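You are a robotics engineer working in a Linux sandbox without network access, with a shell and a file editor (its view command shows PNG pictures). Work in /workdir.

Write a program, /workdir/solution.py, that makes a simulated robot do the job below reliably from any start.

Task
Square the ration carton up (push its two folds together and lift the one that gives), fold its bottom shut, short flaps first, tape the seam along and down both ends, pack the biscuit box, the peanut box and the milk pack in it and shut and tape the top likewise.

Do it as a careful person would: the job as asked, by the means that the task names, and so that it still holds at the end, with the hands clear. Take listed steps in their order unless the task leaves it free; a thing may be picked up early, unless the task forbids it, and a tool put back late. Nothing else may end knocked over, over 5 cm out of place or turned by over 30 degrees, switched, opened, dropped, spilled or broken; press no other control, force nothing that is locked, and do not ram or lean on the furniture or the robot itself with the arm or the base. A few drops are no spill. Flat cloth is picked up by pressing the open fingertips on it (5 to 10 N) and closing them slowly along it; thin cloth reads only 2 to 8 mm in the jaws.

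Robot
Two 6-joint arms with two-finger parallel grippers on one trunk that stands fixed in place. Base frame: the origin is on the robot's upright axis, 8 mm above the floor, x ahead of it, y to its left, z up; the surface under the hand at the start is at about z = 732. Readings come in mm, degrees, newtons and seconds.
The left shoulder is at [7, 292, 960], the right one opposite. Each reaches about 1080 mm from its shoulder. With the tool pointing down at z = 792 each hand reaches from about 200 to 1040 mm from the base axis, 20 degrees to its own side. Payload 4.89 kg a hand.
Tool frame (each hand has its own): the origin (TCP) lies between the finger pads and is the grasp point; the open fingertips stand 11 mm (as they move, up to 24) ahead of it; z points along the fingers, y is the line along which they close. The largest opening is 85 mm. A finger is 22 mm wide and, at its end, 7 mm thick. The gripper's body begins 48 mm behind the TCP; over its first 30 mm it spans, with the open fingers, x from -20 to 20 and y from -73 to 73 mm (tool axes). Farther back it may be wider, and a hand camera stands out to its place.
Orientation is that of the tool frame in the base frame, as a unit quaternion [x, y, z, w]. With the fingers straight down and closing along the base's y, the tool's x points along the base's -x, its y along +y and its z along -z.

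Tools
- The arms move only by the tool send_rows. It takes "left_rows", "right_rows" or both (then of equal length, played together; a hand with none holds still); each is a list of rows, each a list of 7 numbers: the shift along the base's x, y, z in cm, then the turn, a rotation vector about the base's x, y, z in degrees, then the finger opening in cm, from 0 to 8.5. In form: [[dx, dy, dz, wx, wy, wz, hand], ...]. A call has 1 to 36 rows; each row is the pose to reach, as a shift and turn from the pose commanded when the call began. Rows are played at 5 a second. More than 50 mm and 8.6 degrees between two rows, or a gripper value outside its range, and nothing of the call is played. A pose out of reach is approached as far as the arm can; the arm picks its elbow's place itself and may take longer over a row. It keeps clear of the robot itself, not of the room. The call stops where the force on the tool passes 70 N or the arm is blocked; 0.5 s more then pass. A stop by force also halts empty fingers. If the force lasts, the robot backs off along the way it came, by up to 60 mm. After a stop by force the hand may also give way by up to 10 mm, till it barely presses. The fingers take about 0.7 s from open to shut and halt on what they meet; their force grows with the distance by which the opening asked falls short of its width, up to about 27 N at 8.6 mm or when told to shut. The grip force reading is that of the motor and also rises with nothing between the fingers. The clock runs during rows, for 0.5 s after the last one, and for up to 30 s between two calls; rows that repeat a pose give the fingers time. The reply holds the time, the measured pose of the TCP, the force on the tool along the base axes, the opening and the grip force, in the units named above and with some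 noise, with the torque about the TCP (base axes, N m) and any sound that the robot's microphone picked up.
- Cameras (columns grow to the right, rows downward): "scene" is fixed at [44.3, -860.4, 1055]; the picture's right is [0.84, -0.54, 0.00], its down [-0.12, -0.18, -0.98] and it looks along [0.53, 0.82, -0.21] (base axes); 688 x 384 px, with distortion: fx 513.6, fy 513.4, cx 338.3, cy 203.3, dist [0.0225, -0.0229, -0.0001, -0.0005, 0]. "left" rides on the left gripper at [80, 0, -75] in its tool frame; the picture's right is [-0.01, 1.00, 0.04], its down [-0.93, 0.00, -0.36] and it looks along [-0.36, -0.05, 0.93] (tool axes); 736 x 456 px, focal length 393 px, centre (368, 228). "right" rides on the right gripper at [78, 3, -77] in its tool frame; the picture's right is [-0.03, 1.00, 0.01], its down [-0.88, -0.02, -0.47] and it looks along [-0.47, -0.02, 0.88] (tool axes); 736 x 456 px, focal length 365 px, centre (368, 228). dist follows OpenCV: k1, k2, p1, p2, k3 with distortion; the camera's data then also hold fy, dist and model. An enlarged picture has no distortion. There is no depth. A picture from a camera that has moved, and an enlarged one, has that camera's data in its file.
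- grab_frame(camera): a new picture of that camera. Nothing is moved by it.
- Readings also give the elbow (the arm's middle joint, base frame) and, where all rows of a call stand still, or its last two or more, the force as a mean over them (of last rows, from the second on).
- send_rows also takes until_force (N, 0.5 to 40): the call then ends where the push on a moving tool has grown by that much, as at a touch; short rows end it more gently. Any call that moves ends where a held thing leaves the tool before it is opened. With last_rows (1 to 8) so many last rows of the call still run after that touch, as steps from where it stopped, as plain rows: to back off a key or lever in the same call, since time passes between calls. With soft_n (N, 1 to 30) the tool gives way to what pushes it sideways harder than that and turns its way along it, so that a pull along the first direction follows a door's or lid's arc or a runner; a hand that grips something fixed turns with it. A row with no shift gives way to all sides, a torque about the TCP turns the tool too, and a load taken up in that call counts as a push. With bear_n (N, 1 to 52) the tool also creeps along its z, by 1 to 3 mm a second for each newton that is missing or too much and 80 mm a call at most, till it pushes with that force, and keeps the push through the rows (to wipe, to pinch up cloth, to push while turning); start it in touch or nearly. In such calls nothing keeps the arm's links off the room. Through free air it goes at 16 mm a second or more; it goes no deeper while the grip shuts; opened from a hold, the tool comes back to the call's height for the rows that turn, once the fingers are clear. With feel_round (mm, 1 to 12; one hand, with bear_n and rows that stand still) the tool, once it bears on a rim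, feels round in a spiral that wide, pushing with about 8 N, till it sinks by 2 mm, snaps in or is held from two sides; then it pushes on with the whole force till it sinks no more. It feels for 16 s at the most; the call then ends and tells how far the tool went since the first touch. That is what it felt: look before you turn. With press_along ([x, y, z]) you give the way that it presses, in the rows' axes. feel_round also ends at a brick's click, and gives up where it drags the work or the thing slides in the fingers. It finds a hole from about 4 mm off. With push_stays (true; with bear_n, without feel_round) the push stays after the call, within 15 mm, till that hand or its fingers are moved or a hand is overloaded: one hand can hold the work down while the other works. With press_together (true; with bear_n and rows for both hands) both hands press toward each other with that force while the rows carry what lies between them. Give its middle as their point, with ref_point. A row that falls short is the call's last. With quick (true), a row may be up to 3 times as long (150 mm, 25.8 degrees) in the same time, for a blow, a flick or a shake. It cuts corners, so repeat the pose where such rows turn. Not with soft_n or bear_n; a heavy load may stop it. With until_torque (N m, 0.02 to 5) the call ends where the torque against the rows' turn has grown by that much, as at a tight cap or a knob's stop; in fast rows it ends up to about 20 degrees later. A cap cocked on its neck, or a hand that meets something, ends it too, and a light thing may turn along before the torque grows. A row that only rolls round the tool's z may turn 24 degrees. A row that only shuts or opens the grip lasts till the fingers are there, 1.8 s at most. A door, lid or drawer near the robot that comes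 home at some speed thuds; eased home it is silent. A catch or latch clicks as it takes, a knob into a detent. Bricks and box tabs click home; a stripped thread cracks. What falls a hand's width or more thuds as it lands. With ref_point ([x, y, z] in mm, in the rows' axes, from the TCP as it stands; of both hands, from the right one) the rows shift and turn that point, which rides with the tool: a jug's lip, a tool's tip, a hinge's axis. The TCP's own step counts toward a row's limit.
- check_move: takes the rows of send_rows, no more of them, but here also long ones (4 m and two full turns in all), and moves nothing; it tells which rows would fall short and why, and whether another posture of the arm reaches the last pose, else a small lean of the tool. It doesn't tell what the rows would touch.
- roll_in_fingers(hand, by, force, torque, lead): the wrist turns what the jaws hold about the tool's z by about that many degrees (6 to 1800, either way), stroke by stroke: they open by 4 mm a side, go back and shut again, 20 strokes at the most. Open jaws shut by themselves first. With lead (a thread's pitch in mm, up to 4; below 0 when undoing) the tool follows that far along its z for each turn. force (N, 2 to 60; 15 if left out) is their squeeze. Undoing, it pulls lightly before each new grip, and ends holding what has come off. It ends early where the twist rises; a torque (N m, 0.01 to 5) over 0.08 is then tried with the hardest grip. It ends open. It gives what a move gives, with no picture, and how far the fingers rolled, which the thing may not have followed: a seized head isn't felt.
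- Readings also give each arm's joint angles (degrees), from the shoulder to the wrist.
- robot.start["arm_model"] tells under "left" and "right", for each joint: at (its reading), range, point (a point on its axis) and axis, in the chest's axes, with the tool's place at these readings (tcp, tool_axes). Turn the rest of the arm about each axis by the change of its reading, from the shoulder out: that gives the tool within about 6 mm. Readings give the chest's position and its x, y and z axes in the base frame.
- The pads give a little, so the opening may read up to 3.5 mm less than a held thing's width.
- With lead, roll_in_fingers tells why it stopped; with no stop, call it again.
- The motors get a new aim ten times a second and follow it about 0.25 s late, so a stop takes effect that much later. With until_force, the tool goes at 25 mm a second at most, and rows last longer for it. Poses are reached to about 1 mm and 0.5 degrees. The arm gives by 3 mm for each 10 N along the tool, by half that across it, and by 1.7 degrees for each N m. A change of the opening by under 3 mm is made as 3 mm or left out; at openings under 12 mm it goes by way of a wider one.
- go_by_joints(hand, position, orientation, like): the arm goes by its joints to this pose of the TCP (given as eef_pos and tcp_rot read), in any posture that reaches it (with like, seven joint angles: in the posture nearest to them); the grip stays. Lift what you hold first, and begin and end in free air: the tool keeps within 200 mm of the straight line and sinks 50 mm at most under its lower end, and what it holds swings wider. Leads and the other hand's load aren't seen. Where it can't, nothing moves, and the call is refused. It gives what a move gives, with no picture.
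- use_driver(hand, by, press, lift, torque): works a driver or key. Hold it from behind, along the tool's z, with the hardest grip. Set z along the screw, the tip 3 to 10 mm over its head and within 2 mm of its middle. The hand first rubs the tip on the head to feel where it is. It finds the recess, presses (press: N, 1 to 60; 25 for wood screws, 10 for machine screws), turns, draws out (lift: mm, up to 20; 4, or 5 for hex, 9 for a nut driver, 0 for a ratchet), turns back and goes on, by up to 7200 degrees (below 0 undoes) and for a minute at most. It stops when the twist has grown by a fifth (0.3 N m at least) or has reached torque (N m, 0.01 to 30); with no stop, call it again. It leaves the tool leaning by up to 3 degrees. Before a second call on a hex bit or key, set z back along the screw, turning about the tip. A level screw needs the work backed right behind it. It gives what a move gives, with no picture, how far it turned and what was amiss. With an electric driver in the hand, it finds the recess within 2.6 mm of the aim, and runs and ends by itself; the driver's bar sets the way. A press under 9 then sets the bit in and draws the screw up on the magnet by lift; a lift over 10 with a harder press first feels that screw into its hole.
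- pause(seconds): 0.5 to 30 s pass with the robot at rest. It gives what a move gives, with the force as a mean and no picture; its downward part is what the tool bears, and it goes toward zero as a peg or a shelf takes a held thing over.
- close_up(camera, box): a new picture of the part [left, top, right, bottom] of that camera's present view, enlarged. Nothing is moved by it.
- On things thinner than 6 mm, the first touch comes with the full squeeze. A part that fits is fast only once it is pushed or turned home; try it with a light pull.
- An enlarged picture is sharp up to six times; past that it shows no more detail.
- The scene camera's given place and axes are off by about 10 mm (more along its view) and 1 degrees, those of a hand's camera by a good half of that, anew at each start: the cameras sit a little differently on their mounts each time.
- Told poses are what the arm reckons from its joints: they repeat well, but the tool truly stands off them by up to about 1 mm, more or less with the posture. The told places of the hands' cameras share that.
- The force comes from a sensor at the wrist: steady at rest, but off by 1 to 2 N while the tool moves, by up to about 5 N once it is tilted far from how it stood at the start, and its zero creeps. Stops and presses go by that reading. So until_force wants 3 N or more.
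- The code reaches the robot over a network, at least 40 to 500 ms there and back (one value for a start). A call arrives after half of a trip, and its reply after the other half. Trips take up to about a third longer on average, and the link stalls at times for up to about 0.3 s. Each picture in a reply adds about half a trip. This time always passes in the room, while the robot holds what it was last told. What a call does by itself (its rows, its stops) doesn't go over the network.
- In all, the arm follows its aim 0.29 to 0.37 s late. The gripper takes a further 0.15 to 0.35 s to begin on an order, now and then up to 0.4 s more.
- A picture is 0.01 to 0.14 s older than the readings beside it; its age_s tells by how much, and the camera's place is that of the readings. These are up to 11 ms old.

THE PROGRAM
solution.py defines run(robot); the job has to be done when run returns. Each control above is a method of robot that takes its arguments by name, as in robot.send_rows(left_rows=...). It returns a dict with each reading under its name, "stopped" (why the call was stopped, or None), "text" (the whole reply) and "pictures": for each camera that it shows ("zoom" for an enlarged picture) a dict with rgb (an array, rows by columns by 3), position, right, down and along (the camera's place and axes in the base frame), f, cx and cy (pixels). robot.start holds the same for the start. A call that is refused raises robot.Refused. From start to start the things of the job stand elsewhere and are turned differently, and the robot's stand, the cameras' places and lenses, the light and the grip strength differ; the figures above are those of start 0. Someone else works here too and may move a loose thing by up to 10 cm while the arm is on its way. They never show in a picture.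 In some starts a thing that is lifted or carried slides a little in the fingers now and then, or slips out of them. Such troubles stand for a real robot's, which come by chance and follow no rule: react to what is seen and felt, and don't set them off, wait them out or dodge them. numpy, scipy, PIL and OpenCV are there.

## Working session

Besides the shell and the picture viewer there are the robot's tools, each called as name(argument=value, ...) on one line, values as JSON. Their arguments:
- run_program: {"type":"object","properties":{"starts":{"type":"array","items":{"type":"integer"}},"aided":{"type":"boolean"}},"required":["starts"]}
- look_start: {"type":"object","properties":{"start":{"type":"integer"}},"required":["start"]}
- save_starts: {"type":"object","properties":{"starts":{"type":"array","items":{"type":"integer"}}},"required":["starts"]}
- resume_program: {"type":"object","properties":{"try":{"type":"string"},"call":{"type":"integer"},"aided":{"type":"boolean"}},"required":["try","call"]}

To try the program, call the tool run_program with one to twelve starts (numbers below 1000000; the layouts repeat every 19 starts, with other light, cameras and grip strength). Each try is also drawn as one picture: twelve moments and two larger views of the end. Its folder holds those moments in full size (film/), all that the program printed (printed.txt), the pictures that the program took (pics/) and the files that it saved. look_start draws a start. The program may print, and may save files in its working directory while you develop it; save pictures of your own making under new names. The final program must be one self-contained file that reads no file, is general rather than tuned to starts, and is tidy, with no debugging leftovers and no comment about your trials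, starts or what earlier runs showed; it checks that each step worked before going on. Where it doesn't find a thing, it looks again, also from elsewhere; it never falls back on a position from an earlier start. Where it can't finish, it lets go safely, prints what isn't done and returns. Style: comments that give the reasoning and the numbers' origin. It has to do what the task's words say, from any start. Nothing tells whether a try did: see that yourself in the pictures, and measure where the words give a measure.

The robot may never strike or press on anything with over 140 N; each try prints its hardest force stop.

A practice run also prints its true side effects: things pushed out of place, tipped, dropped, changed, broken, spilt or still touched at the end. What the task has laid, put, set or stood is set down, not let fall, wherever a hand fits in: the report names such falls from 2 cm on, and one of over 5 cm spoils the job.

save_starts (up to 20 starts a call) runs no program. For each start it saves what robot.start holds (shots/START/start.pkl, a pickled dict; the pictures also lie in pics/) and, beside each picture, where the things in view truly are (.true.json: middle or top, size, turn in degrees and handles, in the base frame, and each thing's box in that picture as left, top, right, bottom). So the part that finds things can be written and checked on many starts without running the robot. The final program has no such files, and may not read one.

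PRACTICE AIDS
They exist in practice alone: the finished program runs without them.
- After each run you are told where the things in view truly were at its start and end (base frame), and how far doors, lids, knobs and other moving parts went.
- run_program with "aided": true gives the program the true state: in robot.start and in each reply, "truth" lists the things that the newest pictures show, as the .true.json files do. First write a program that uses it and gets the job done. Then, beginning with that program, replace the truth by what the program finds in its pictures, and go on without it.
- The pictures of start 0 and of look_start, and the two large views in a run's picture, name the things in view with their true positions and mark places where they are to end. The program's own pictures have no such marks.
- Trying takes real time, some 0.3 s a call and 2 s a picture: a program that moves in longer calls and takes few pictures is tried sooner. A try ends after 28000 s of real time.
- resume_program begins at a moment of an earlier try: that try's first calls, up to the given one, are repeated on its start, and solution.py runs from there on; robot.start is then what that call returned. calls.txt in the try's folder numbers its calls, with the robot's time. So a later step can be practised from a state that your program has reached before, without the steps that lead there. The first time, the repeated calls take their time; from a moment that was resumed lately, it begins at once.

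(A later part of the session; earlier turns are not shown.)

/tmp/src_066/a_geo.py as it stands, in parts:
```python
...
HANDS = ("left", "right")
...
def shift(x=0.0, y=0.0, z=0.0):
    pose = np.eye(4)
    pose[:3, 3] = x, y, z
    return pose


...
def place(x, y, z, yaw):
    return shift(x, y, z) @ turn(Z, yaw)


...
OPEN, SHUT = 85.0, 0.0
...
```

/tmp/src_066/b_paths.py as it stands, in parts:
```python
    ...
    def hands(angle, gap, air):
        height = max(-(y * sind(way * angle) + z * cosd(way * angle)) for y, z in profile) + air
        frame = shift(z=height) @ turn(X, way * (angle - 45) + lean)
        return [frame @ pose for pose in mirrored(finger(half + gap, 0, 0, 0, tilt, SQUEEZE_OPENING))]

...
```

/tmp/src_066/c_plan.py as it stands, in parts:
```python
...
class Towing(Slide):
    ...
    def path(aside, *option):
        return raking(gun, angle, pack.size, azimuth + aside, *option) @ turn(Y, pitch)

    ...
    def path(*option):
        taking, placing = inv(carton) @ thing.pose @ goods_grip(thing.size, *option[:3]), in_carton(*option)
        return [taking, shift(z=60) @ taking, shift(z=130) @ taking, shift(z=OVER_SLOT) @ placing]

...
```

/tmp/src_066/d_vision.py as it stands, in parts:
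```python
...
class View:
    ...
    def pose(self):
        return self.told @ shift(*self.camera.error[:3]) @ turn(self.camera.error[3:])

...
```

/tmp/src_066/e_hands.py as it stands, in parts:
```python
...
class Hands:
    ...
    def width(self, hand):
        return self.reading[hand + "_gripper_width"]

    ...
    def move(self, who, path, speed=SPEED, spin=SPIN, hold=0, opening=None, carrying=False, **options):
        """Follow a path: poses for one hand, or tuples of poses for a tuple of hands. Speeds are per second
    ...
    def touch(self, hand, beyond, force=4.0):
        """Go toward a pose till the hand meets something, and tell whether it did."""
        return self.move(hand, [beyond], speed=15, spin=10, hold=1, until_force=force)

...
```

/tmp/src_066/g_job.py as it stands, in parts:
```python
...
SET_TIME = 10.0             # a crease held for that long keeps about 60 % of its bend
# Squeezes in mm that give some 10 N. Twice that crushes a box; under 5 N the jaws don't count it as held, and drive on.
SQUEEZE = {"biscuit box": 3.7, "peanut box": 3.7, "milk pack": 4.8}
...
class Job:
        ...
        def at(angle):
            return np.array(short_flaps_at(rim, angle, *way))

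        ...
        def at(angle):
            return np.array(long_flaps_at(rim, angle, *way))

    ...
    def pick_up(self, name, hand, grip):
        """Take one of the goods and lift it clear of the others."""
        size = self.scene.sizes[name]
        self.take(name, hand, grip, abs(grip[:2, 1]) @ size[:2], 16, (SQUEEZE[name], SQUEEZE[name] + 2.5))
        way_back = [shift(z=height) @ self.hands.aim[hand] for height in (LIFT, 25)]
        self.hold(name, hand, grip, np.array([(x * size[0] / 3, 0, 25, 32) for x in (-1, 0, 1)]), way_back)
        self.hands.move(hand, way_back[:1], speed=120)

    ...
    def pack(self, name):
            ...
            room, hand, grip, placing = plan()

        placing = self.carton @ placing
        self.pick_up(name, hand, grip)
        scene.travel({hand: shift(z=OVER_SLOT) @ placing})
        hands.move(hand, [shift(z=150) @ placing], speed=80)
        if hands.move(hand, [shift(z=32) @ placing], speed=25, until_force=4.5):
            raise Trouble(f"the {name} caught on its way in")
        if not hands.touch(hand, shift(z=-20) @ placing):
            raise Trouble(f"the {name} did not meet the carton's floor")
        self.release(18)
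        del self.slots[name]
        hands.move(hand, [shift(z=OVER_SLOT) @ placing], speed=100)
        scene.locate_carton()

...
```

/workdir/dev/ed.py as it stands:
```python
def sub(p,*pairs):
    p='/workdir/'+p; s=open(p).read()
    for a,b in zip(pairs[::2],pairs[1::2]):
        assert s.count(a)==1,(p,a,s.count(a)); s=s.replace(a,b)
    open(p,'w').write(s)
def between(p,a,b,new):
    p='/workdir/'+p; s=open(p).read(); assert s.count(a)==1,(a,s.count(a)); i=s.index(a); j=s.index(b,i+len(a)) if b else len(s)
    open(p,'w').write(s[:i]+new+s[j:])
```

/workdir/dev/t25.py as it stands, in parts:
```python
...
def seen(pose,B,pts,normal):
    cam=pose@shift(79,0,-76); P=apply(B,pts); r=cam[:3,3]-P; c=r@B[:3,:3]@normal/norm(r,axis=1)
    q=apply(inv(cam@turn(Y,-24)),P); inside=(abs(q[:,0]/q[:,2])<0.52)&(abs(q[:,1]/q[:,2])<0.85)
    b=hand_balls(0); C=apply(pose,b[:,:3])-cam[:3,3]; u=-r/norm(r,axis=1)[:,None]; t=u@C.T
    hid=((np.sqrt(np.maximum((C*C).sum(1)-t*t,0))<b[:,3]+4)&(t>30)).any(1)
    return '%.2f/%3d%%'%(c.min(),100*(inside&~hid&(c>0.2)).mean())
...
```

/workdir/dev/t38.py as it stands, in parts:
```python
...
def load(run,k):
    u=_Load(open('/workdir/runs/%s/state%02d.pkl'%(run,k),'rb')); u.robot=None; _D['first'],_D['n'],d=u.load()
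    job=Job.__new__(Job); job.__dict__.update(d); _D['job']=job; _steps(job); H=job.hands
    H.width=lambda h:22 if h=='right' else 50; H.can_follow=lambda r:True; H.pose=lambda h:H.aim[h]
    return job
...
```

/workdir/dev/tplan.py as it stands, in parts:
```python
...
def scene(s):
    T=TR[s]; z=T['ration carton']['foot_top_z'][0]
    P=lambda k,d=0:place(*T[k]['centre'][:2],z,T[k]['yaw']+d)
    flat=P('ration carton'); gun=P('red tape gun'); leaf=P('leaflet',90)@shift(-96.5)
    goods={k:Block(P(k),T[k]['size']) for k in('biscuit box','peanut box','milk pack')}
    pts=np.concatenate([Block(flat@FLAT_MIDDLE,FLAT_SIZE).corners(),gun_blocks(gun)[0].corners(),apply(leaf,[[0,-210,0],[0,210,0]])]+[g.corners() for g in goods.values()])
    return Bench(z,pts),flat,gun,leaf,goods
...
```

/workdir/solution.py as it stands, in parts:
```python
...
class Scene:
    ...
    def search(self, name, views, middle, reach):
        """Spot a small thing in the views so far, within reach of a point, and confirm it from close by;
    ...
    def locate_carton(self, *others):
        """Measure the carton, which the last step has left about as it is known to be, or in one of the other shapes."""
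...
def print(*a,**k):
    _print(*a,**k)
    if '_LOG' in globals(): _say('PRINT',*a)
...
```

```bash
cd /workdir && cat > dev/grips.py <<'E'
import pickle,glob,re,sys
import numpy as np
rows=[]
for d in sorted(sum([glob.glob('/workdir/runs/%s*'%p) for p in sys.argv[1:]],[])):
    try: D=pickle.load(open(d+'/views.pkl','rb')); L=open(d+'/log.txt').read().split('\n')
    except Exception: continue
    size={}
    for n,T in D['truth']:
        for t in T: size.setdefault(t['name'],t.get('size'))
    gmax=np.median([int(m.group(1)) for l in L for m in [re.search(r'T/locate_carton.* g(\d+),',l)] if m] or [0]); name=None; seen=set()
    for i,l in enumerate(L):
        m=re.search(r'still (\w+ \w+) hover/take',l)
        if m and m.group(1) in size and m.group(1) not in seen and 'grip/take' in L[i+2]:
            name=m.group(1); seen.add(name); a,b=[list(map(float,re.search(r'g(\d+),(\d+) w (\S+) (\S+)',x).groups())) for x in L[i+1:i+3]]
            k=int(abs(a[3]-b[3])>abs(a[2]-b[2])); est=a[2+k]-16
            rows.append((name,d[-12:],size[name][1],est,b[2+k],b[k],gmax,'crack' in L[i+2],'grip/take' in L[i+3]))
for name in('biscuit box','peanut box','milk pack'):
    print(name,'(true, est-true, held-true, force, gmax)')
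    print(' '.join('[%d %+.1f %+.1f %d %d%s%s]'%(r[2],r[3]-r[2],r[4]-r[2],r[5],r[6],' CRACK'*r[7],' 2nd'*r[8]) for r in sorted(rows,key=lambda r:r[3]-r[2]) if r[0]==name))
E
python3 dev/grips.py 048 051 057 061 066; grep -n "LIFT\b.*=\|OVER_SLOT.*=" src/b_paths.py; sed -n 108,134p src/b_paths.py; sed -n '/^def plan_packing/,/^class Picking/p' src/c_plan.py; printf 'def run(robot):\n    pass\n' > solution.py; grep -n "^35[3-6] " runs/066_start92/calls.txt
```

```text
biscuit box (true, est-true, held-true, force, gmax)
[50 -0.7 -1.9 13 27] [50 -0.5 -1.6 8 25] [49 -0.4 -1.3 7 29] [47 -0.3 -1.9 10 30] [47 -0.2 -1.0 6 18] [43 -0.1 -2.0 9 35] [46 -0.1 -0.4 6 18] [46 -0.1 -1.5 12 28] [44 +0.0 -0.8 6 34] [46 +0.0 -1.5 11 28] [50 +0.1 -1.4 5 23] [47 +0.1 -1.5 8 25] [46 +0.1 -0.7 7 32] [46 +0.3 -1.4 8 32] [47 +0.3 -1.4 10 31] [44 +0.5 -1.1 7 30] [44 +0.5 -0.4 6 31] [43 +0.7 -0.7 6 21] [43 +0.7 -1.3 6 29] [47 +0.7 -3.1 0 34 CRACK 2nd] [44 +0.8 -1.2 10 29] [48 +0.8 -1.2 10 35] [46 +0.9 -0.7 7 32] [47 +0.9 -1.1 6 31] [47 +1.0 -0.5 4 26 2nd] [47 +1.0 -0.3 5 22 2nd] [43 +1.1 -0.6 6 16] [44 +1.2 -1.2 5 30] [46 +1.2 -0.8 6 27] [44 +1.2 -0.8 6 27] [48 +1.3 -0.7 7 35] [48 +1.3 -0.8 6 22] [47 +1.5 -0.2 5 22 2nd] [50 +1.5 -0.8 4 17 2nd] [43 +1.7 -0.8 10 31]
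peanut box (true, est-true, held-true, force, gmax)
[48 -1.2 -1.2 12 27] [51 -1.0 -0.5 10 26] [47 -1.0 -0.2 7 16] [51 -0.9 -0.9 14 30] [48 -0.8 -0.5 10 31] [47 -0.7 -0.6 8 21] [50 -0.7 -1.2 16 28] [48 -0.6 -1.2 18 29] [50 -0.4 +0.0 9 18] [47 -0.3 -0.3 15 30] [54 -0.3 -0.7 16 27] [53 -0.2 -0.5 11 29] [48 -0.1 -0.3 8 34] [46 -0.1 -0.4 11 35] [54 -0.1 -0.8 10 23] [51 -0.1 -1.1 11 25] [51 -0.1 -4.2 0 31 2nd] [50 -0.1 -0.9 9 27] [51 -0.1 -4.2 0 31 2nd] [50 +0.0 -0.4 12 32] [50 +0.0 -1.1 17 28] [51 +0.0 -1.0 18 34] [51 +0.2 -0.5 6 18] [50 +0.2 -0.7 11 32] [53 +0.2 -1.0 11 35] [52 +0.3 -0.5 10 22] [52 +0.5 -0.8 5 22] [54 +0.5 -0.9 12 25] [54 +0.5 -0.5 7 17] [53 +0.5 -1.0 12 35] [50 +0.5 -0.3 11 32] [47 +0.7 -0.5 16 31] [48 +0.7 -0.8 8 30] [46 +1.6 -0.4 6 29] [52 +1.7 -0.8 5 22 2nd]
milk pack (true, est-true, held-true, force, gmax)
[35 -1.9 -1.9 6 16] [31 -1.5 -2.9 14 28] [31 -1.4 -2.2 18 31] [31 -1.4 -2.7 20 28] [34 -1.2 -2.0 14 32] [32 -1.1 -2.3 14 25] [31 -1.1 -2.2 18 31] [34 -1.0 -1.7 8 23] [35 -1.0 -2.6 12 31] [34 -0.7 -2.1 12 25] [34 -0.7 -2.0 10 18] [34 -0.7 -2.4 15 32] [30 -0.5 -1.3 13 22] [34 -0.4 -2.3 14 30] [34 -0.3 -2.5 14 32] [31 -0.3 -1.4 9 21] [34 -0.3 -2.3 20 27] [35 -0.2 -2.7 14 31] [31 -0.2 -1.8 11 32] [31 -0.2 -2.6 14 34] [31 -0.2 -1.8 20 35] [30 +0.0 -1.2 11 17] [31 +0.2 -1.5 7 18] [31 +0.2 -1.8 10 27] [31 +0.5 -1.8 7 26] [31 +0.6 -1.0 4 30 2nd] [31 +0.9 -1.8 15 35] [31 +1.1 -1.1 8 22] [31 +1.3 -0.6 3 22 2nd] [34 +6.2 +5.5 16 35] [34 +6.9 +5.4 15 29] [31 +7.3 +6.2 6 34] [31 +7.4 +5.4 13 29] [30 +7.8 +5.5 10 29] [32 +8.4 +6.9 9 27] [32 +8.8 +6.4 13 30]
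119:LIFT = 130.0                # lifted that far, one of the goods clears the others
120:OVER_SLOT = 195.0           # that far over its slot a thing clears the upright flaps
    return mirrored(finger(0, SIDE - BOARD / 2 + radius * sind(angle) - BOARD / 2 * cosd(angle),
                           RIM_UPRIGHT + radius * cosd(angle) + BOARD / 2 * sind(angle), 90, tilt, edge=PAD))


def goods_grip(size, azimuth, pitch, offset):
    """The tool's pose in the frame of a box or pack. The wrist pitches away from the camera, so that
    camera and plug block both fit between the carton's long walls; a tall pack is taken a little deeper."""
    return turn(Z, azimuth) @ shift(offset, 0, size[2] - (8 if size[2] > 60 else -1)) @ turn(Y, -pitch) @ turn(X, 180)


OVER = (100.0, 75.0)        # how far over its grip a hand waits: for the goods, and for the gun
LIFT = 130.0                # lifted that far, one of the goods clears the others
OVER_SLOT = 195.0           # that far over its slot a thing clears the upright flaps


def box_drag(size, azimuth, tilt):
    """The fingertips on the middle of a box's top."""
    return finger(0, 0, size[2], azimuth, tilt, edge=PAD * np.sign(tilt))


def goods_slot(end, azimuth):
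    """Where a thing is let go in the carton: in the middle (end 0), or crosswise at an end (1 or -1). The
    knuckles keep the tool 70 mm from an end wall, so there it leans inward and the box is set down on an edge."""
    lean = 13 * end
    return shift(55 * end, 0, BOARD + abs(end) * (SHORT_DROP + 5)) @ turn(Y, -lean) @ turn(Z, azimuth)


def plan_packing(thing, end, carton, blocks):
    """For one of the goods: the room, the hand, its grip in the thing's frame and its pose in the carton."""
    def in_carton(azimuth, pitch, offset, side):
        across = not end and thing.size[2] < 60     # a pack that has fallen over is laid across the two boxes
        return place(0, 0, 40 * across, 90 * across) @ goods_slot(end, side - azimuth) @ goods_grip(thing.size, azimuth, pitch, offset)

    def path(*option):
        taking, placing = inv(carton) @ thing.pose @ goods_grip(thing.size, *option[:3]), in_carton(*option)
        return [taking, shift(z=60) @ taking, shift(z=130) @ taking, shift(z=OVER_SLOT) @ placing]

    choices = [(0, 180), (14,), (8,)] if thing.size[2] < 60 else [(0, 180, 90, 270), (0, 15, 28), (0,)]
    room, hand, way = best_hand(path, choices + [(90, -90)], np.median(thing.size) + 8, carton, blocks)
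    return room, hand, goods_grip(thing.size, *way[:3]), in_carton(*way)


def opened_carton(frame):
    """The upright carton's body, its spread long flaps and its upright short ones."""
    return [Block(frame, (2 * END, 2 * SIDE, RIM_UPRIGHT + FLAP - SHORT_DROP)),
            Block(frame @ shift(z=RIM_UPRIGHT + 10), (LENGTH, 2 * SIDE + 112, 40))]


class Picking:
353:353 738.9 s check_move
354:354 742.2 s send_rows
355:355 742.7 s check_move
356:356 747.2 s send_rows
```

resume_program(try="066_start92", call=356)

```text
start 92: the program ran to its end; ended at 747 s after 0 calls; force stops 0; side effects: none; picture: runs/067_start92/film.png
truly, at the start (base frame, mm): ration carton middle [501.0, -210.0, 741.0], turned -113.0 degrees; biscuit box middle [307.0, -36.0, 759.0], turned 111.0 degrees; ration carton inside top [456.0, -191.0, 813.0], turned -113.0 degrees; peanut box middle [377.0, 222.0, 756.0], turned 44.0 degrees; milk pack middle [424.0, 64.0, 786.0], turned -26.0 degrees; ration carton back top flap middle [530.0, -375.0, 750.0], turned to 0.0 degrees (shut 90.0, open 0.0); red tape gun middle [621.0, -595.0, 768.0], turned -27.0 degrees; ration carton back wall middle [446.0, -339.0, 750.0], turned to 178.0 degrees (shut 90.0, open 0.0); leaflet middle [776.0, -167.0, 872.0], turned -88.0 degrees; ration carton left bottom flap middle [435.0, -143.0, 748.0], turned to 0.0 degrees (shut 90.0, open 0.0); ration carton left wall middle [515.0, -178.0, 748.0], turned to 2.0 degrees (shut 90.0, open 0.0); ration carton front top flap middle [585.0, -247.0, 741.0], turned to 0.0 degrees (shut 90.0, open 0.0); ration carton left top flap middle [596.0, -213.0, 748.0], turned to 0.0 degrees (shut 90.0, open 0.0); ration carton right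 bottom flap middle [352.0, -336.0, 744.0], turned to -0.0 degrees (shut 90.0, open 0.0); ration carton back bottom flap middle [362.0, -302.0, 750.0], turned to 0.0 degrees (shut 90.0, open 0.0); ration carton front bottom flap middle [418.0, -174.0, 741.0], turned to 0.0 degrees (shut 90.0, open 0.0)
truly, at the end (base frame, mm): ration carton middle [522.0, -186.0, 797.0], turned 166.0 degrees; ration carton inside top [539.0, -116.0, 747.0], turned 166.0 degrees; milk pack middle [508.0, 118.0, 757.0], turned -41.0 degrees; red tape gun middle [625.0, -598.0, 768.0], turned -27.0 degrees; ration carton back top flap middle [558.0, -18.0, 875.0], turned to -51.5 degrees (shut 90.0, open 0.0)
truly, parts that move: ration carton back top flap turns from 90 (shut) to 0 (open) degrees: 0 at the start, -87.9 to 2.2 on the way, -51.5 at the end; ration carton back wall turns from 90 (shut) to 0 (open) degrees: 178 at the start, 45.1 to 178 on the way, 92.7 at the end; ration carton left bottom flap turns from 90 (shut) to 0 (open) degrees: 0 at the start, 0 to 145.3 on the way, 89.9 at the end; ration carton left wall turns from 90 (shut) to 0 (open) degrees: 2 at the start, 2 to 134.9 on the way, 87.3 at the end; ration carton front top flap turns from 90 (shut) to 0 (open) degrees: 0 at the start, -88.1 to 0.8 on the way, -51.6 at the end; ration carton left top flap turns from 90 (shut) to 0 (open) degrees: 0 at the start, 0 to 0 on the way, -0 at the end; ration carton right bottom flap turns from 90 (shut) to 0 (open) degrees: -0 at the start, -0 to 147.1 on the way, 89.9 at the end; ration carton back bottom flap turns from 90 (shut) to 0 (open) degrees: 0 at the start, -0.1 to 90.3 on the way, 90.2 at the end
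```

```bash
cd /workdir && sed -n '/STAGE 14/,/STAGE 17/p' runs/066_start92/log.txt | grep "fold_\|MOVED\| = W" | grep -v "spot\| T/\|fit" | cut -c1-150; echo; sed -n '/STAGE 15/,/STAGE 16/p' runs/066_start129/log.txt | grep " t[0-9]* fold_" | cut -c1-150;  sed -n '/def fold_short/,/def spread/p' src/g_job.py; sed -n 78,103p src/b_paths.py; python3 - <<'E'
import pickle
D=pickle.load(open('runs/066_start92/views.pkl','rb'))
print([(n,t['centre'],t['yaw'],t['tilt']) for n,T in D['truth'] if n>390 for t in T if 'milk' in t['name']])
print([(v['n'],v['tag'].split('/')[1]) for v in D['views'] if 395<v['n']<440])
E
```

```text
401 = W87 B 89 89 90 90 T 0 0 -51 -51 C[522, -186, 797] y166.0 t90 M[ 536.5 -115.   797. ]
409 = MOVED biscuit box (array([ 485., -104.,  766.]), -103.0, 0) -> (array([ 454., -104.,  766.]), -111.0, 0)
409 = MOVED peanut box (array([ 587., -128.,  763.]), 76.0, 0) -> (array([ 552., -144.,  763.]), 68.0, 0)
409 = MOVED milk pack (array([ 537., -116.,  800.]), -104.0, 94) -> (array([ 504., -124.,  800.]), -113.0, 94)
409 = W87 B - 89 90 - T 0 0 -51 -51 C[478, -191, 797] y157.0 t90 M[ 503. -123.  797.]
413 = W87 B 89 89 - 90 T 0 0 -51 -51 C[478, -191, 797] y157.0 t90 M[ 503. -123.  797.]
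414 # still carton hover/fold_short/persist 0.43
415 t868 fold_short/persist L(1.2 -1.2 2.5) R(-16.7 -0.1 41.2) g29,29 w 0.0 0.0  
416 t880 wait/fold_short/persist L(1.8 -2.0 0.3) R(-2.1 -0.9 1.9) g29,28 w 0.0 0.0  
417 t882 fold_short/persist L(-0.3 -0.9 -0.9) R(0.4 -0.9 -0.1) g32,31 w 0.0 0.0  
420 = W87 B - 89 90 90 T 89 87 -51 -51 C[480, -191, 797] y158.0 t90 M[ 504.  -123.5  797. ]
424 = W87 B 89 89 90 90 T 89 87 -51 -51 C[480, -191, 797] y158.0 t90 M[ 504.  -123.5  797. ]
425 # still carton hover/fold_long/persist 0.66
426 t904 fold_long/persist L(2.8 2.9 4.0) R(-0.7 -3.2 4.6) g29,29 w 0.0 0.0  
427 t907 fold_long/persist L(1.6 1.5 8.5) R(-0.8 1.0 8.7) g29,29 w 0.0 0.0  
428 t918 wait/fold_long/persist L(1.7 1.2 7.3) R(-0.4 0.9 7.7) g29,29 w 0.0 0.0  
429 t921 fold_long/persist L(1.7 -0.5 0.8) R(-0.4 -0.6 -0.2) g31,31 w 0.0 0.0  
432 = W87 B - 89 90 90 T 89 88 48 48 C[480, -191, 797] y158.0 t90 M[ 504.  -123.5  797. ]

354 t634 fold_short/persist L(2.4 0.8 1.9) R(-2.2 0.0 2.4) g26,26 w 0.0 0.0  
356 t647 fold_short/persist L(0.9 0.3 -0.3) R(-0.3 -0.6 -0.4) g28,29 w 0.0 0.0  
    def fold_short(self, rim):
        """Bent well past level, the short flaps stay down while the long ones come over them."""
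        def at(angle):
            return np.array(short_flaps_at(rim, angle, *way))

        way = self.way("short")
        self.hover_both(lambda: shift(z=45) @ at(-15))
        self.hands.move(HANDS, [self.carton @ at(angle) for angle in (-15, *range(0, 141, 10), 147)], speed=60, hold=2)
        self.hands.wait(SET_TIME)
        self.hands.move(HANDS, self.carton @ np.array([at(130), at(100), at(75), shift(z=90) @ at(75)]), speed=100)
        self.scene.keep_carton(carton_shape(rim, 88, self.scene.shapes["carton"].sizes[-1]), self.carton)
        self.scene.locate_carton()

    def fold_long(self, rim):
        def at(angle):
            return np.array(long_flaps_at(rim, angle, *way))

        way, first = self.way("long"), OUTSIDE[rim]
        self.hover_both(lambda: shift(z=45 + FLAP * (1 - cosd(first))) @ at(first))
        if self.hands.move(HANDS, [self.carton @ at(angle) for angle in range(first, 91, 5)], speed=60, hold=2, until_force=28):
            raise Trouble("the long flaps jammed")
        self.hands.wait(SET_TIME)
        self.hands.move(HANDS, self.carton @ np.array([at(80), at(60), at(40), at(25), shift(z=50) @ at(25)]), speed=100)
        self.scene.keep_carton(carton_shape(rim, 90, 52), self.carton)
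        self.scene.locate_carton()

    def spread(self):


def on_flap(wall, crease, angle, tilt):
    """A finger pushing the flap at +x inward to that angle from upright. On a flap that leans outward
    it follows the free edge; after that it bears 55 mm from the crease, for a light push."""
    radius, hinge = 55, wall - BOARD / 2
    if angle < 0:
        return finger(hinge + 2 - FLAP * sind(angle), 0, crease + FLAP * cosd(angle) + radius - FLAP, 0, tilt)
    edge = -PAD
    if angle + tilt > 90:       # now the finger's other edge bears; it slides outward to keep clear of the wall
        edge, radius = PAD, np.interp(angle, (100, 145), (radius - 2 * PAD, 48))
    return finger(hinge - radius * sind(angle) + BOARD / 2 * cosd(angle), 0,
                  crease + radius * cosd(angle) + BOARD / 2 * sind(angle), 0, min(tilt, 166 - angle), edge=edge)


def short_flaps_at(rim, angle, swap, left_tilt, right_tilt):
    return [turn(Z, azimuth + 180 * swap) @ on_flap(END, rim - SHORT_DROP, angle, tilt)
            for azimuth, tilt in ((180, left_tilt), (0, right_tilt))]


OUTSIDE = {RIM_INVERTED: -20, RIM_UPRIGHT: -75}     # angles that are well outside the open long flaps


def long_flaps_at(rim, angle, tilt):
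    return mirrored(turn(Z, 90) @ on_flap(SIDE, rim, angle, tilt))

[(397, [537.0, -116.0, 800.0], -104.0, 94), (398, [537.0, -116.0, 800.0], -104.0, 94), (401, [537.0, -116.0, 800.0], -104.0, 94), (409, [504.0, -124.0, 800.0], -113.0, 94), (410, [504.0, -124.0, 800.0], -113.0, 94), (413, [504.0, -124.0, 800.0], -113.0, 94), (414, [504.0, -124.0, 800.0], -113.0, 94), (420, [502.0, -124.0, 794.0], -110.0, 96), (421, [502.0, -124.0, 794.0], -110.0, 96), (424, [502.0, -124.0, 794.0], -110.0, 96), (425, [502.0, -124.0, 794.0], -110.0, 96), (432, [502.0, -124.0, 794.0], -110.0, 96), (433, [502.0, -124.0, 794.0], -110.0, 96), (436, [502.0, -124.0, 794.0], -110.0, 96), (439, [502.0, -124.0, 794.0], -110.0, 96), (442, [502.0, -124.0, 794.0], -110.0, 96), (445, [502.0, -124.0, 794.0], -110.0, 96), (448, [502.0, -124.0, 794.0], -110.0, 96), (451, [502.0, -124.0, 794.0], -110.0, 96), (454, [502.0, -124.0, 794.0], -110.0, 96), (457, [502.0, -124.0, 794.0], -110.0, 96), (465, [502.0, -124.0, 794.0], -110.0, 96), (468, [502.0, -124.0, 794.0], -110.0, 96), (503, [503.0, -124.0, 794.0], -110.0, 96), (504, [503.0, -124.0, 794.0], -110.0, 96), (507, [503.0, -124.0, 794.0], -110.0, 96), (510, [503.0, -124.0, 794.0], -110.0, 96)]
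[(397, 'pack'), (398, 'pack'), (401, 'hover'), (409, 'pull'), (410, 'pull'), (413, 'hover'), (414, 'hover'), (420, 'fold_short'), (421, 'fold_short'), (424, 'hover'), (425, 'hover'), (432, 'fold_long'), (433, 'fold_long'), (436, 'find_again'), (439, 'find_again')]
```

```bash
cd /workdir && cat > solution.py <<'E'
def run(robot):
    def go(w,n=3):
        r=robot.send_rows(left_rows=[[0,0,0,0,0,0,w/10]]*n)
        return '%.2f/%.1f%s%s'%(r['left_gripper_width'],r['left_gripper_force'],r.get('heard',''),'!'*bool(r['stopped']))
    for w in (47.5,47,46.5,46,45.5,45,44.5,44,43.5,43,42.5):
        a=go(w+4); x=[go(w),go(w),go(w,10)]; print(w,a,*x)
        if 'crack' in ''.join(x): break
E
```

```text
(no output)
```

resume_program(try="066_start139", call=288)

```text
start 139: the program ran to its end; ended at 599 s after 32 calls; force stops 0; side effects: wj biscuits broken; the hand isn't clear of wj biscuits; picture: runs/068_start139/film.png
truly, at the start (base frame, mm): ration carton middle [741.0, -181.0, 737.0], turned -106.0 degrees; biscuit box middle [849.0, 151.0, 756.0], turned -143.0 degrees; ration carton inside top [694.0, -167.0, 809.0], turned -106.0 degrees; peanut box middle [710.0, 22.0, 752.0], turned -140.0 degrees; milk pack middle [733.0, 185.0, 779.0], turned 35.0 degrees; ration carton back bottom flap middle [614.0, -289.0, 746.0], turned to 0.0 degrees (shut 90.0, open 0.0); ration carton right bottom flap middle [608.0, -324.0, 739.0], turned to -0.0 degrees (shut 90.0, open 0.0); ration carton back wall middle [702.0, -315.0, 746.0], turned to 178.0 degrees (shut 90.0, open 0.0); ration carton front bottom flap middle [654.0, -155.0, 737.0], turned to 0.0 degrees (shut 90.0, open 0.0); ration carton back top flap middle [789.0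, -341.0, 746.0], turned to 0.0 degrees (shut 90.0, open 0.0); ration carton left bottom flap middle [667.0, -122.0, 743.0], turned to 0.0 degrees (shut 90.0, open 0.0); ration carton left wall middle [751.0, -147.0, 743.0], turned to 2.0 degrees (shut 90.0, open 0.0); ration carton front top flap middle [829.0, -206.0, 737.0], turned to 0.0 degrees (shut 90.0, open 0.0); ration carton left top flap middle [835.0, -172.0, 743.0], turned to 0.0 degrees (shut 90.0, open 0.0)
truly, at the end (base frame, mm): ration carton middle [716.0, -265.0, 793.0], turned 169.0 degrees; biscuit box middle [850.0, 150.0, 756.0], turned -142.0 degrees; ration carton inside top [730.0, -194.0, 743.0], turned 169.0 degrees; peanut box middle [710.0, 22.0, 752.0], turned -140.0 degrees; milk pack middle [733.0, 185.0, 779.0], turned 35.0 degrees; ration carton back top flap middle [743.0, -95.0, 871.0], turned to -51.2 degrees (shut 90.0, open 0.0); ration carton back wall middle [737.0, -122.0, 793.0], turned to 92.7 degrees (shut 90.0, open 0.0); ration carton back bottom flap middle [731.0, -157.0, 737.0], turned to 90.2 degrees (shut 90.0, open 0.0); ration carton left bottom flap middle [796.0, -208.0, 741.0], turned to 89.9 degrees (shut 90.0, open 0.0); ration carton left wall middle [832.0, -214.0, 793.0], turned to 87.3 degrees (shut 90.0, open 0.0); ration carton left top flap middle [832.0, -214.0, 880.0], turned to 0.0 degrees (shut 90.0, open 0.0); ration carton right wall middle [622.0, -173.0, 793.0], turned to 87.3 degrees (shut 90.0, open 0.0); ration carton front bottom flap middle [723.0, -229.0, 737.0], turned to 90.2 degrees (shut 90.0, open 0.0); ration carton right top flap middle [622.0, -173.0, 880.0], turned to 0.1 degrees (shut 90.0, open 0.0); leaflet middle [1087.0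, -219.0, 868.0], turned -82.0 degrees
truly, parts that move: ration carton back bottom flap turns from 90 (shut) to 0 (open) degrees: 0 at the start, -0.7 to 90.3 on the way, 90.2 at the end; ration carton right bottom flap turns from 90 (shut) to 0 (open) degrees: -0 at the start, -0 to 146.5 on the way, 89.9 at the end; ration carton back wall turns from 90 (shut) to 0 (open) degrees: 178 at the start, 45.3 to 178 on the way, 92.7 at the end; ration carton front bottom flap turns from 90 (shut) to 0 (open) degrees: 0 at the start, -0.4 to 90.4 on the way, 90.2 at the end; ration carton back top flap turns from 90 (shut) to 0 (open) degrees: 0 at the start, -87.5 to 2 on the way, -51.2 at the end; ration carton left bottom flap turns from 90 (shut) to 0 (open) degrees: 0 at the start, 0 to 145.9 on the way, 89.9 at the end; ration carton left wall turns from 90 (shut) to 0 (open) degrees: 2 at the start, 2 to 134.7 on the way, 87.3 at the end; ration carton front top flap turns from 90 (shut) to 0 (open) degrees: 0 at the start, -88.3 to 0.7 on the way, -51.7 at the end
47.5 51.50/0.0 47.50/0.5 47.50/0.1 47.50/0.3
47 50.80/0.1 46.80/0.4 46.80/0.4 46.80/0.4
46.5 50.80/0.0 46.80/0.0 46.80/0.0 46.80/0.1
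46 50.00/0.0 46.40/2.0 46.40/2.0 46.40/1.9
45.5 49.30/0.1 46.10/3.2 46.10/3.6 46.10/3.1
45 49.30/0.2 46.10/3.6 46.10/3.9 46.10/3.8
44.5 49.00/0.0 45.40/3.3! 45.70/4.6 45.70/4.9
44 48.20/0.0 43.60/0.1crack! 43.60/0.2 43.60/0.1
```

```bash
cd /workdir; ls -d runs/046*; cat runs/046*/printed.txt | cut -c1-200 | head -50; cat dev/x_grip.py; sed -n '/^309 # plan/,/STAGE 12/p' runs/066_start139/log.txt | grep " t[0-9]" | cut -c1-130; grep -h -A1 "grip/take/pick_up.* g[345],0\|grip/take/pick_up.* g0,[345] " runs/0[56]*/log.txt | cut -c1-150 | head -40
```

```text
runs/046_start25
[('biscuit box', [117.0, 47.0, 41.0])]
biscuit box est 46.5 sq -1 (47.9, 0.1, ['snap']) 47.9 0.0 [] [ 0.2 -1.2  1.5]
biscuit box est 46.5 sq 0 (47.3, 0.0, []) 47.3 0.0 [] [ 0.  -0.9  0.9]
biscuit box est 46.5 sq 1 (46.5, 1.3, []) 46.5 1.8 [] [ 0.2 -0.8  1.2]
biscuit box est 46.5 sq 2 (45.9, 4.1, []) 45.9 4.6 [] [ 0.4 -0.8  1.4]
clock: 623.4
left_eef_pos: [843.0, 145.3, 779.4]
left_tcp_rot: [-0.315, 0.941, -0.038, -0.116]
left_ft_force: [0.4, -0.8, 1.4]
left_mean force: [0.26, -0.97, 1.51]
left_ft_torque: [0.11, 0.03, -0.03]
left_gripper_width: 45.9
left_gripper_force: 4.6
left_joint angles: [7.2, 63.6, 0.0, 43.7, 97.1, 80.4, 43.3]
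left_elbow: [437.0, 365.0, 1149.0]
right_eef_pos: [389.0, -620.0, 1114.2]
right_tcp_rot: [0.002, 1.0, 0.001, 0.002]
right_ft_force: [0.3, 0.4, -0.2]
right_mean force: [0.22, 0.38, -0.09]
right_ft_torque: [-0.06, 0.05, 0.0]
right_gripper_width: 62.7
right_gripper_force: 0.0
right_joint angles: [-51.8, -18.0, 0.0, 109.2, 91.2, 89.8, -51.6]
right_elbow: [-16.1, -312.0, 1364.0]
chest position: [0.1, 0.1, 959.9]
chest axes: [[1.0, 0.0, 0.0], [0.0, 1.0, 0.0], [0.0, 0.0, 1.0]]
hardest press of base, trunk or arm so far: 70 N
stops so far: 1
biscuit box est 46.5 sq 3 (45.6, 8.5, []) 45.6 8.8 [] [ 0.1 -1.   2.2]
biscuit box est 46.5 sq 4 (44.8, 10.6, []) 44.8 10.9 [] [-0.5 -0.7  4.8]
biscuit box est 46.5 sq 5 (44.5, 12.6, []) 44.5 12.6 [] [ 0.3 -1.   1.9]
biscuit box est 46.5 sq 6 (42.8, 13.1, []) 42.8 13.3 [] [-0.1 -0.9  3.9]
biscuit box est 46.5 sq 7 (42.8, 14.1, []) 42.8 13.9 [] [ 0.  -1.2  3.3]
biscuit box est 46.5 sq 8 (41.2, 13.3, ['crack']) 41.2 13.3 [] [-0.5 -1.   1.6]
real 62

# dev: grip a box with growing squeezes
def _take(self,name,hand,grip,width,margin,squeeze):
    hands,scene=self.hands,self.scene
    self.hover(name, lambda: {**PARKED, hand: shift(z=OVER[0]) @ scene.pose[name] @ grip}, width + margin)
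    hands.move(hand, [scene.pose[name] @ grip], speed=25, hold=2, until_force=5)
    print([ (t['name'],t.get('size')) for t in _D['truth'][-1][1] if t['name']==name])
    for sq in (-1,0,1,2,3,4,5,6,7,8):
        hands.grip(hand,width-sq)
        a=(hands.width(hand),hands.reading[hand+'_gripper_force'],hands.heard[:]); hands.heard=[]
        hands.wait(1)
        print(name,'est %.1f sq %d'%(width,sq),a,hands.width(hand),hands.reading[hand+'_gripper_force'],hands.heard,hands.force(hand))
        if sq==2: print(hands.reading['text'])
        hands.grip(hand,width+margin)
    raise KeyboardInterrupt
Job.take=_take
311 t574 T/hover L(0.4 0.4 -1.8) R(-0.5 0.0 0.1) g0,0 w 58.0 58.0  
312 = W87 B 89 89 90 90 T 0 0 - -51 C[716, -265, 793] y169.0 t90 M[ 727.  -193.5  793. ]
313 t580 take/pick_up/pack L(1.1 0.5 -1.1) R(-0.3 0.0 0.1) g0,0 w 58.0 58.0  
314 t582 grip/take/pick_up L(0.4 0.4 -0.2) R(-0.5 0.1 0.0) g12,0 w 39.6 58.0  
315 t584 pick_up/pack/persist L(0.6 -0.2 -2.7) R(-0.6 -0.1 -0.1) g12,0 w 39.6 58.0  
317 t589 T/pack L(0.0 0.6 -2.0) R(-0.3 -0.2 -0.1) g12,0 w 39.6 58.0  
318 t590 pack/persist L(0.0 1.5 -2.7) R(-0.6 0.2 -0.2) g12,0 w 39.6 58.0  
319 t596 pack/persist L(-0.6 0.7 -1.2) R(-0.3 0.1 -0.2) g12,0 w 39.6 58.0  
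320 t600 touch/pack/persist L(0.6 0.1 -0.2) R(-0.1 0.1 0.0) g12,0 w 39.6 58.0  ['stopped in row 14 (left hand): touch']
321 t602 grip/release/pack L(0.4 0.3 -0.9) R(-0.2 0.1 0.2) g0,0 w 57.2 58.0  
322 t605 pack/persist L(0.5 0.9 -1.7) R(-0.4 0.1 0.0) g0,0 w 57.2 58.0  
324 t610 T/locate_carton L(0.7 1.1 -1.0) R(-0.6 -0.5 -0.3) g35,33 w 0.0 0.0  
325 = W87 B - 89 90 90 T 0 0 -51 -51 C[715, -264, 793] y169.0 t90 M[ 725.5 -193.   793. ]
276 t466 grip/take/pick_up L(0.0 -1.4 0.3) R(0.2 0.2 0.0) g5,0 w 46.8 64.5  
277 t467 grip/take/pick_up L(-0.2 -1.4 -0.2) R(0.5 0.2 0.3) g0,0 w 52.5 64.5  
--
304 t515 grip/take/pick_up L(0.8 -0.9 1.0) R(0.5 0.1 0.1) g5,0 w 51.2 68.4  
305 t516 grip/take/pick_up L(0.6 -0.8 0.6) R(0.3 0.2 0.2) g0,0 w 57.2 68.4  
--
415 t797 grip/take/pick_up L(0.2 -0.3 0.4) R(0.3 0.8 0.2) g4,0 w 49.2 67.2  
416 t799 grip/take/pick_up L(0.4 -0.7 0.3) R(0.5 0.8 0.2) g0,0 w 55.2 67.2  
--
354 t704 grip/take/pick_up L(-1.1 0.4 -0.5) R(-0.4 0.1 1.0) g5,0 w 45.6 63.2  
355 t706 pick_up/pack/persist L(-0.8 0.3 -2.6) R(-0.7 -0.2 0.8) g5,0 w 45.6 63.2  
--
283 t489 grip/take/pick_up L(0.2 0.5 -0.1) R(0.2 0.1 1.1) g5,0 w 42.8 61.2  
284 t491 pick_up/pack/persist L(-0.3 0.3 -1.2) R(0.0 -0.3 0.8) g6,0 w 42.8 61.2  
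```

```bash
cd /workdir && cat > solution.py <<'E'
def run(robot):
    def go(w,n=3):
        r=robot.send_rows(left_rows=[[0,0,0,0,0,0,w/10]]*n); go.w=r['left_gripper_width']
        return '%.1f/%.0f%s%s'%(r['left_gripper_width'],r['left_gripper_force'],r.get('heard',''),'!'*bool(r['stopped']))
    print('direct',go(42.5),go(42.5)); W=41.7 if go.w<43 else 46.9
    for sq in (1,1.5,2,2.5,3,3.5,4,4.5):
        out=[]
        for back,n in((4,1),(4,3),(16,1),(16,3)):
            go(W+back,1); out.append(go(W-sq,n)+'>'+go(W-sq,2))
        print(W-sq,*out,sep='  ')
E
```

```text
(no output)
```

resume_program(try="066_start139", call=288)

```text
start 139: the program ran to its end; ended at 687 s after 98 calls; force stops 0; side effects: wj biscuits broken; the hand isn't clear of wj biscuits; picture: runs/069_start139/film.png
truly, at the start (base frame, mm): ration carton middle [741.0, -181.0, 737.0], turned -106.0 degrees; biscuit box middle [849.0, 151.0, 756.0], turned -143.0 degrees; ration carton inside top [694.0, -167.0, 809.0], turned -106.0 degrees; peanut box middle [710.0, 22.0, 752.0], turned -140.0 degrees; milk pack middle [733.0, 185.0, 779.0], turned 35.0 degrees; ration carton back bottom flap middle [614.0, -289.0, 746.0], turned to 0.0 degrees (shut 90.0, open 0.0); ration carton right bottom flap middle [608.0, -324.0, 739.0], turned to -0.0 degrees (shut 90.0, open 0.0); ration carton back wall middle [702.0, -315.0, 746.0], turned to 178.0 degrees (shut 90.0, open 0.0); ration carton front bottom flap middle [654.0, -155.0, 737.0], turned to 0.0 degrees (shut 90.0, open 0.0); ration carton back top flap middle [789.0, -341.0, 746.0], turned to 0.0 degrees (shut 90.0, open 0.0); ration carton left bottom flap middle [667.0, -122.0, 743.0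], turned to 0.0 degrees (shut 90.0, open 0.0); ration carton left wall middle [751.0, -147.0, 743.0], turned to 2.0 degrees (shut 90.0, open 0.0); ration carton front top flap middle [829.0, -206.0, 737.0], turned to 0.0 degrees (shut 90.0, open 0.0); ration carton left top flap middle [835.0, -172.0, 743.0], turned to 0.0 degrees (shut 90.0, open 0.0)
truly, at the end (base frame, mm): ration carton middle [716.0, -265.0, 793.0], turned 169.0 degrees; biscuit box middle [850.0, 150.0, 756.0], turned -142.0 degrees; peanut box middle [710.0, 22.0, 752.0], turned -140.0 degrees; milk pack middle [733.0, 185.0, 779.0], turned 35.0 degrees; ration carton back top flap middle [743.0, -95.0, 871.0], turned to -51.2 degrees (shut 90.0, open 0.0); ration carton back wall middle [737.0, -122.0, 793.0], turned to 92.7 degrees (shut 90.0, open 0.0); ration carton back bottom flap middle [731.0, -157.0, 737.0], turned to 90.2 degrees (shut 90.0, open 0.0); ration carton left bottom flap middle [796.0, -208.0, 741.0], turned to 89.9 degrees (shut 90.0, open 0.0); ration carton left wall middle [832.0, -214.0, 793.0], turned to 87.3 degrees (shut 90.0, open 0.0); ration carton left top flap middle [832.0, -214.0, 880.0], turned to 0.0 degrees (shut 90.0, open 0.0); ration carton right wall middle [622.0, -173.0, 793.0], turned to 87.3 degrees (shut 90.0, open 0.0); ration carton right top flap middle [622.0, -173.0, 880.0], turned to 0.1 degrees (shut 90.0, open 0.0); leaflet middle [1087.0, -219.0, 868.0], turned -82.0 degrees
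truly, parts that move: ration carton back bottom flap turns from 90 (shut) to 0 (open) degrees: 0 at the start, 0 to 90.2 on the way, 90.2 at the end; ration carton right bottom flap turns from 90 (shut) to 0 (open) degrees: -0 at the start, -0 to -0 on the way, -0 at the end; ration carton back wall turns from 90 (shut) to 0 (open) degrees: 178 at the start, 92.7 to 178 on the way, 92.7 at the end; ration carton front bottom flap turns from 90 (shut) to 0 (open) degrees: 0 at the start, 0 to 0 on the way, 0 at the end; ration carton back top flap turns from 90 (shut) to 0 (open) degrees: 0 at the start, -51.2 to 0 on the way, -51.2 at the end; ration carton left bottom flap turns from 90 (shut) to 0 (open) degrees: 0 at the start, 0 to 89.9 on the way, 89.9 at the end; ration carton left wall turns from 90 (shut) to 0 (open) degrees: 2 at the start, 2 to 87.3 on the way, 87.3 at the end; ration carton front top flap turns from 90 (shut) to 0 (open) degrees: 0 at the start, 0 to 0 on the way, 0 at the end
direct 44.6/10 44.6/10
45.9  46.4/0>46.4/0  46.4/0>46.4/0  46.4/0>46.4/0  46.4/0>46.4/0
45.4  46.1/2>46.1/1  46.1/1>46.1/1  46.1/0>46.1/1  45.7/2>45.7/2
44.9  45.7/3>45.7/3  46.1/1>46.1/2  45.7/3>45.7/3  46.1/2>46.1/1
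44.4  45.4/0crack!>45.4/0  44.3/0>44.3/0  44.3/0>44.3/0  44.3/0>44.3/0
43.9  44.3/0>44.3/0  44.3/0>44.3/0  44.3/0>44.3/0  44.3/0>44.3/0
43.4  43.2/0>43.2/0  43.2/0>43.2/0  43.2/0>43.2/0  43.2/0>43.2/0
42.9  43.2/0>43.2/0  43.2/0>43.2/0  43.2/0>43.2/0  43.2/0>43.2/0
42.4  42.5/0>42.5/0  42.5/0>42.5/0  42.5/0>42.5/0  42.5/0>42.5/0
```

```bash
cd /workdir && python3 - <<'E'
import sys; sys.path.insert(0,'dev')
from ed import *
between('src/g_job.py','# Squeezes in mm','TRIES','''# The goods are squeezed by so many mm, for some 10 N. From 7.5 mm on a light box is crushed, and under 3.5 mm it may
# be too: the jaws then don't count it as held, and drive on.
SQUEEZE = 5.5
''')
sub('src/g_job.py','(SQUEEZE[name], SQUEEZE[name] + 2.5)','(SQUEEZE, SQUEEZE + 2.5)',
'''        self.hands.move(HANDS, [self.carton @ at(angle) for angle in (-15, *range(0, 141, 10), 147)], speed=60, hold=2)
''','''        self.hands.move(HANDS, [self.carton @ at(angle) for angle in (-15, *range(0, 101, 10))], speed=60, hold=1)
        # Inside they may come onto goods that have shifted, and then stop there.
        self.hands.move(HANDS, [self.carton @ at(angle) for angle in (110, 120, 130, 140, 147)], speed=12, spin=8, hold=2, until_force=8)
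''','hands.touch(hand, shift(z=-20) @ placing)','hands.touch(hand, shift(z=-28) @ placing)')
sub('src/c_plan.py','''        across = not end and thing.size[2] < 60     # a pack that has fallen over is laid across the two boxes
        return place(0, 0, 40 * across, 90 * across) @ goods_slot''','''        lying = not end and thing.size[2] < 60      # with a pack that has fallen over, the fingertips may end on the boxes
        return shift(z=18 * lying) @ goods_slot''')
E
dev/mk.sh resume 066_start92 13 17; cat >> solution.py <<'E'
_init2=Job.__init__
def _init3(job,robot):
    _init2(job,robot); h=job.hands
    h.aim={k:h.pose(k) for k in HANDS}; h.opening={k:min(OPEN,h.width(k)) for k in HANDS}; job.scene.fallen.add('milk pack')
Job.__init__=_init3
E
```

```text
337 # STAGE 13 pack the milk pack
```

resume_program(try="066_start92", call=359, aided=true)

```text
start 92: the program ran to its end; ended at 926 s after 74 calls; force stops 0; side effects: milk pack was let fall 2 cm into its place; picture: runs/070_start92/film.png
truly, at the start (base frame, mm): ration carton middle [501.0, -210.0, 741.0], turned -113.0 degrees; biscuit box middle [307.0, -36.0, 759.0], turned 111.0 degrees; ration carton inside top [456.0, -191.0, 813.0], turned -113.0 degrees; peanut box middle [377.0, 222.0, 756.0], turned 44.0 degrees; milk pack middle [424.0, 64.0, 786.0], turned -26.0 degrees; ration carton back top flap middle [530.0, -375.0, 750.0], turned to 0.0 degrees (shut 90.0, open 0.0); red tape gun middle [621.0, -595.0, 768.0], turned -27.0 degrees; ration carton back wall middle [446.0, -339.0, 750.0], turned to 178.0 degrees (shut 90.0, open 0.0); leaflet middle [776.0, -167.0, 872.0], turned -88.0 degrees; ration carton left bottom flap middle [435.0,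 -143.0, 748.0], turned to 0.0 degrees (shut 90.0, open 0.0); ration carton left wall middle [515.0, -178.0, 748.0], turned to 2.0 degrees (shut 90.0, open 0.0); ration carton front top flap middle [585.0, -247.0, 741.0], turned to 0.0 degrees (shut 90.0, open 0.0); ration carton left top flap middle [596.0, -213.0, 748.0], turned to 0.0 degrees (shut 90.0, open 0.0); ration carton right bottom flap middle [352.0, -336.0, 744.0], turned to -0.0 degrees (shut 90.0, open 0.0); ration carton back bottom flap middle [362.0, -302.0, 750.0], turned to 0.0 degrees (shut 90.0, open 0.0); ration carton front bottom flap middle [418.0, -174.0, 741.0], turned to 0.0 degrees (shut 90.0, open 0.0)
truly, at the end (base frame, mm): ration carton middle [479.0, -191.0, 797.0], turned 158.0 degrees; ration carton front top flap middle [490.0, -166.0, 876.0], turned to 49.1 degrees (shut 90.0, open 0.0); ration carton back top flap middle [518.0, -80.0, 876.0], turned to 48.6 degrees (shut 90.0, open 0.0); ration carton right top flap middle [438.0, -95.0, 850.0], turned to 88.6 degrees (shut 90.0, open 0.0); ration carton left top flap middle [569.0, -152.0, 849.0], turned to 89.3 degrees (shut 90.0, open 0.0); ration carton right wall middle [405.0, -82.0, 797.0], turned to 87.3 degrees (shut 90.0, open 0.0); ration carton back wall middle [528.0, -56.0, 797.0], turned to 92.7 degrees (shut 90.0, open 0.0); ration carton left wall middle [603.0, -164.0, 797.0], turned to 87.3 degrees (shut 90.0, open 0.0); ration carton back bottom flap middle [514.0, -89.0, 741.0], turned to 90.1 degrees (shut 90.0, open 0.0)
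truly, parts that move: ration carton back top flap turns from 90 (shut) to 0 (open) degrees: 0 at the start, -51.5 to 85.1 on the way, 48.6 at the end; ration carton back wall turns from 90 (shut) to 0 (open) degrees: 178 at the start, 92.7 to 178 on the way, 92.7 at the end; ration carton left bottom flap turns from 90 (shut) to 0 (open) degrees: 0 at the start, 0 to 89.9 on the way, 89.8 at the end; ration carton left wall turns from 90 (shut) to 0 (open) degrees: 2 at the start, 2 to 87.3 on the way, 87.3 at the end; ration carton front top flap turns from 90 (shut) to 0 (open) degrees: 0 at the start, -51.6 to 85.7 on the way, 49.1 at the end; ration carton left top flap turns from 90 (shut) to 0 (open) degrees: 0 at the start, 0 to 147.9 on the way, 89.3 at the end; ration carton right bottom flap turns from 90 (shut) to 0 (open) degrees: -0 at the start, -0 to 89.9 on the way, 89.9 at the end; ration carton back bottom flap turns from 90 (shut) to 0 (open) degrees: 0 at the start, 0 to 90.2 on the way, 90.1 at the end
real 167
```

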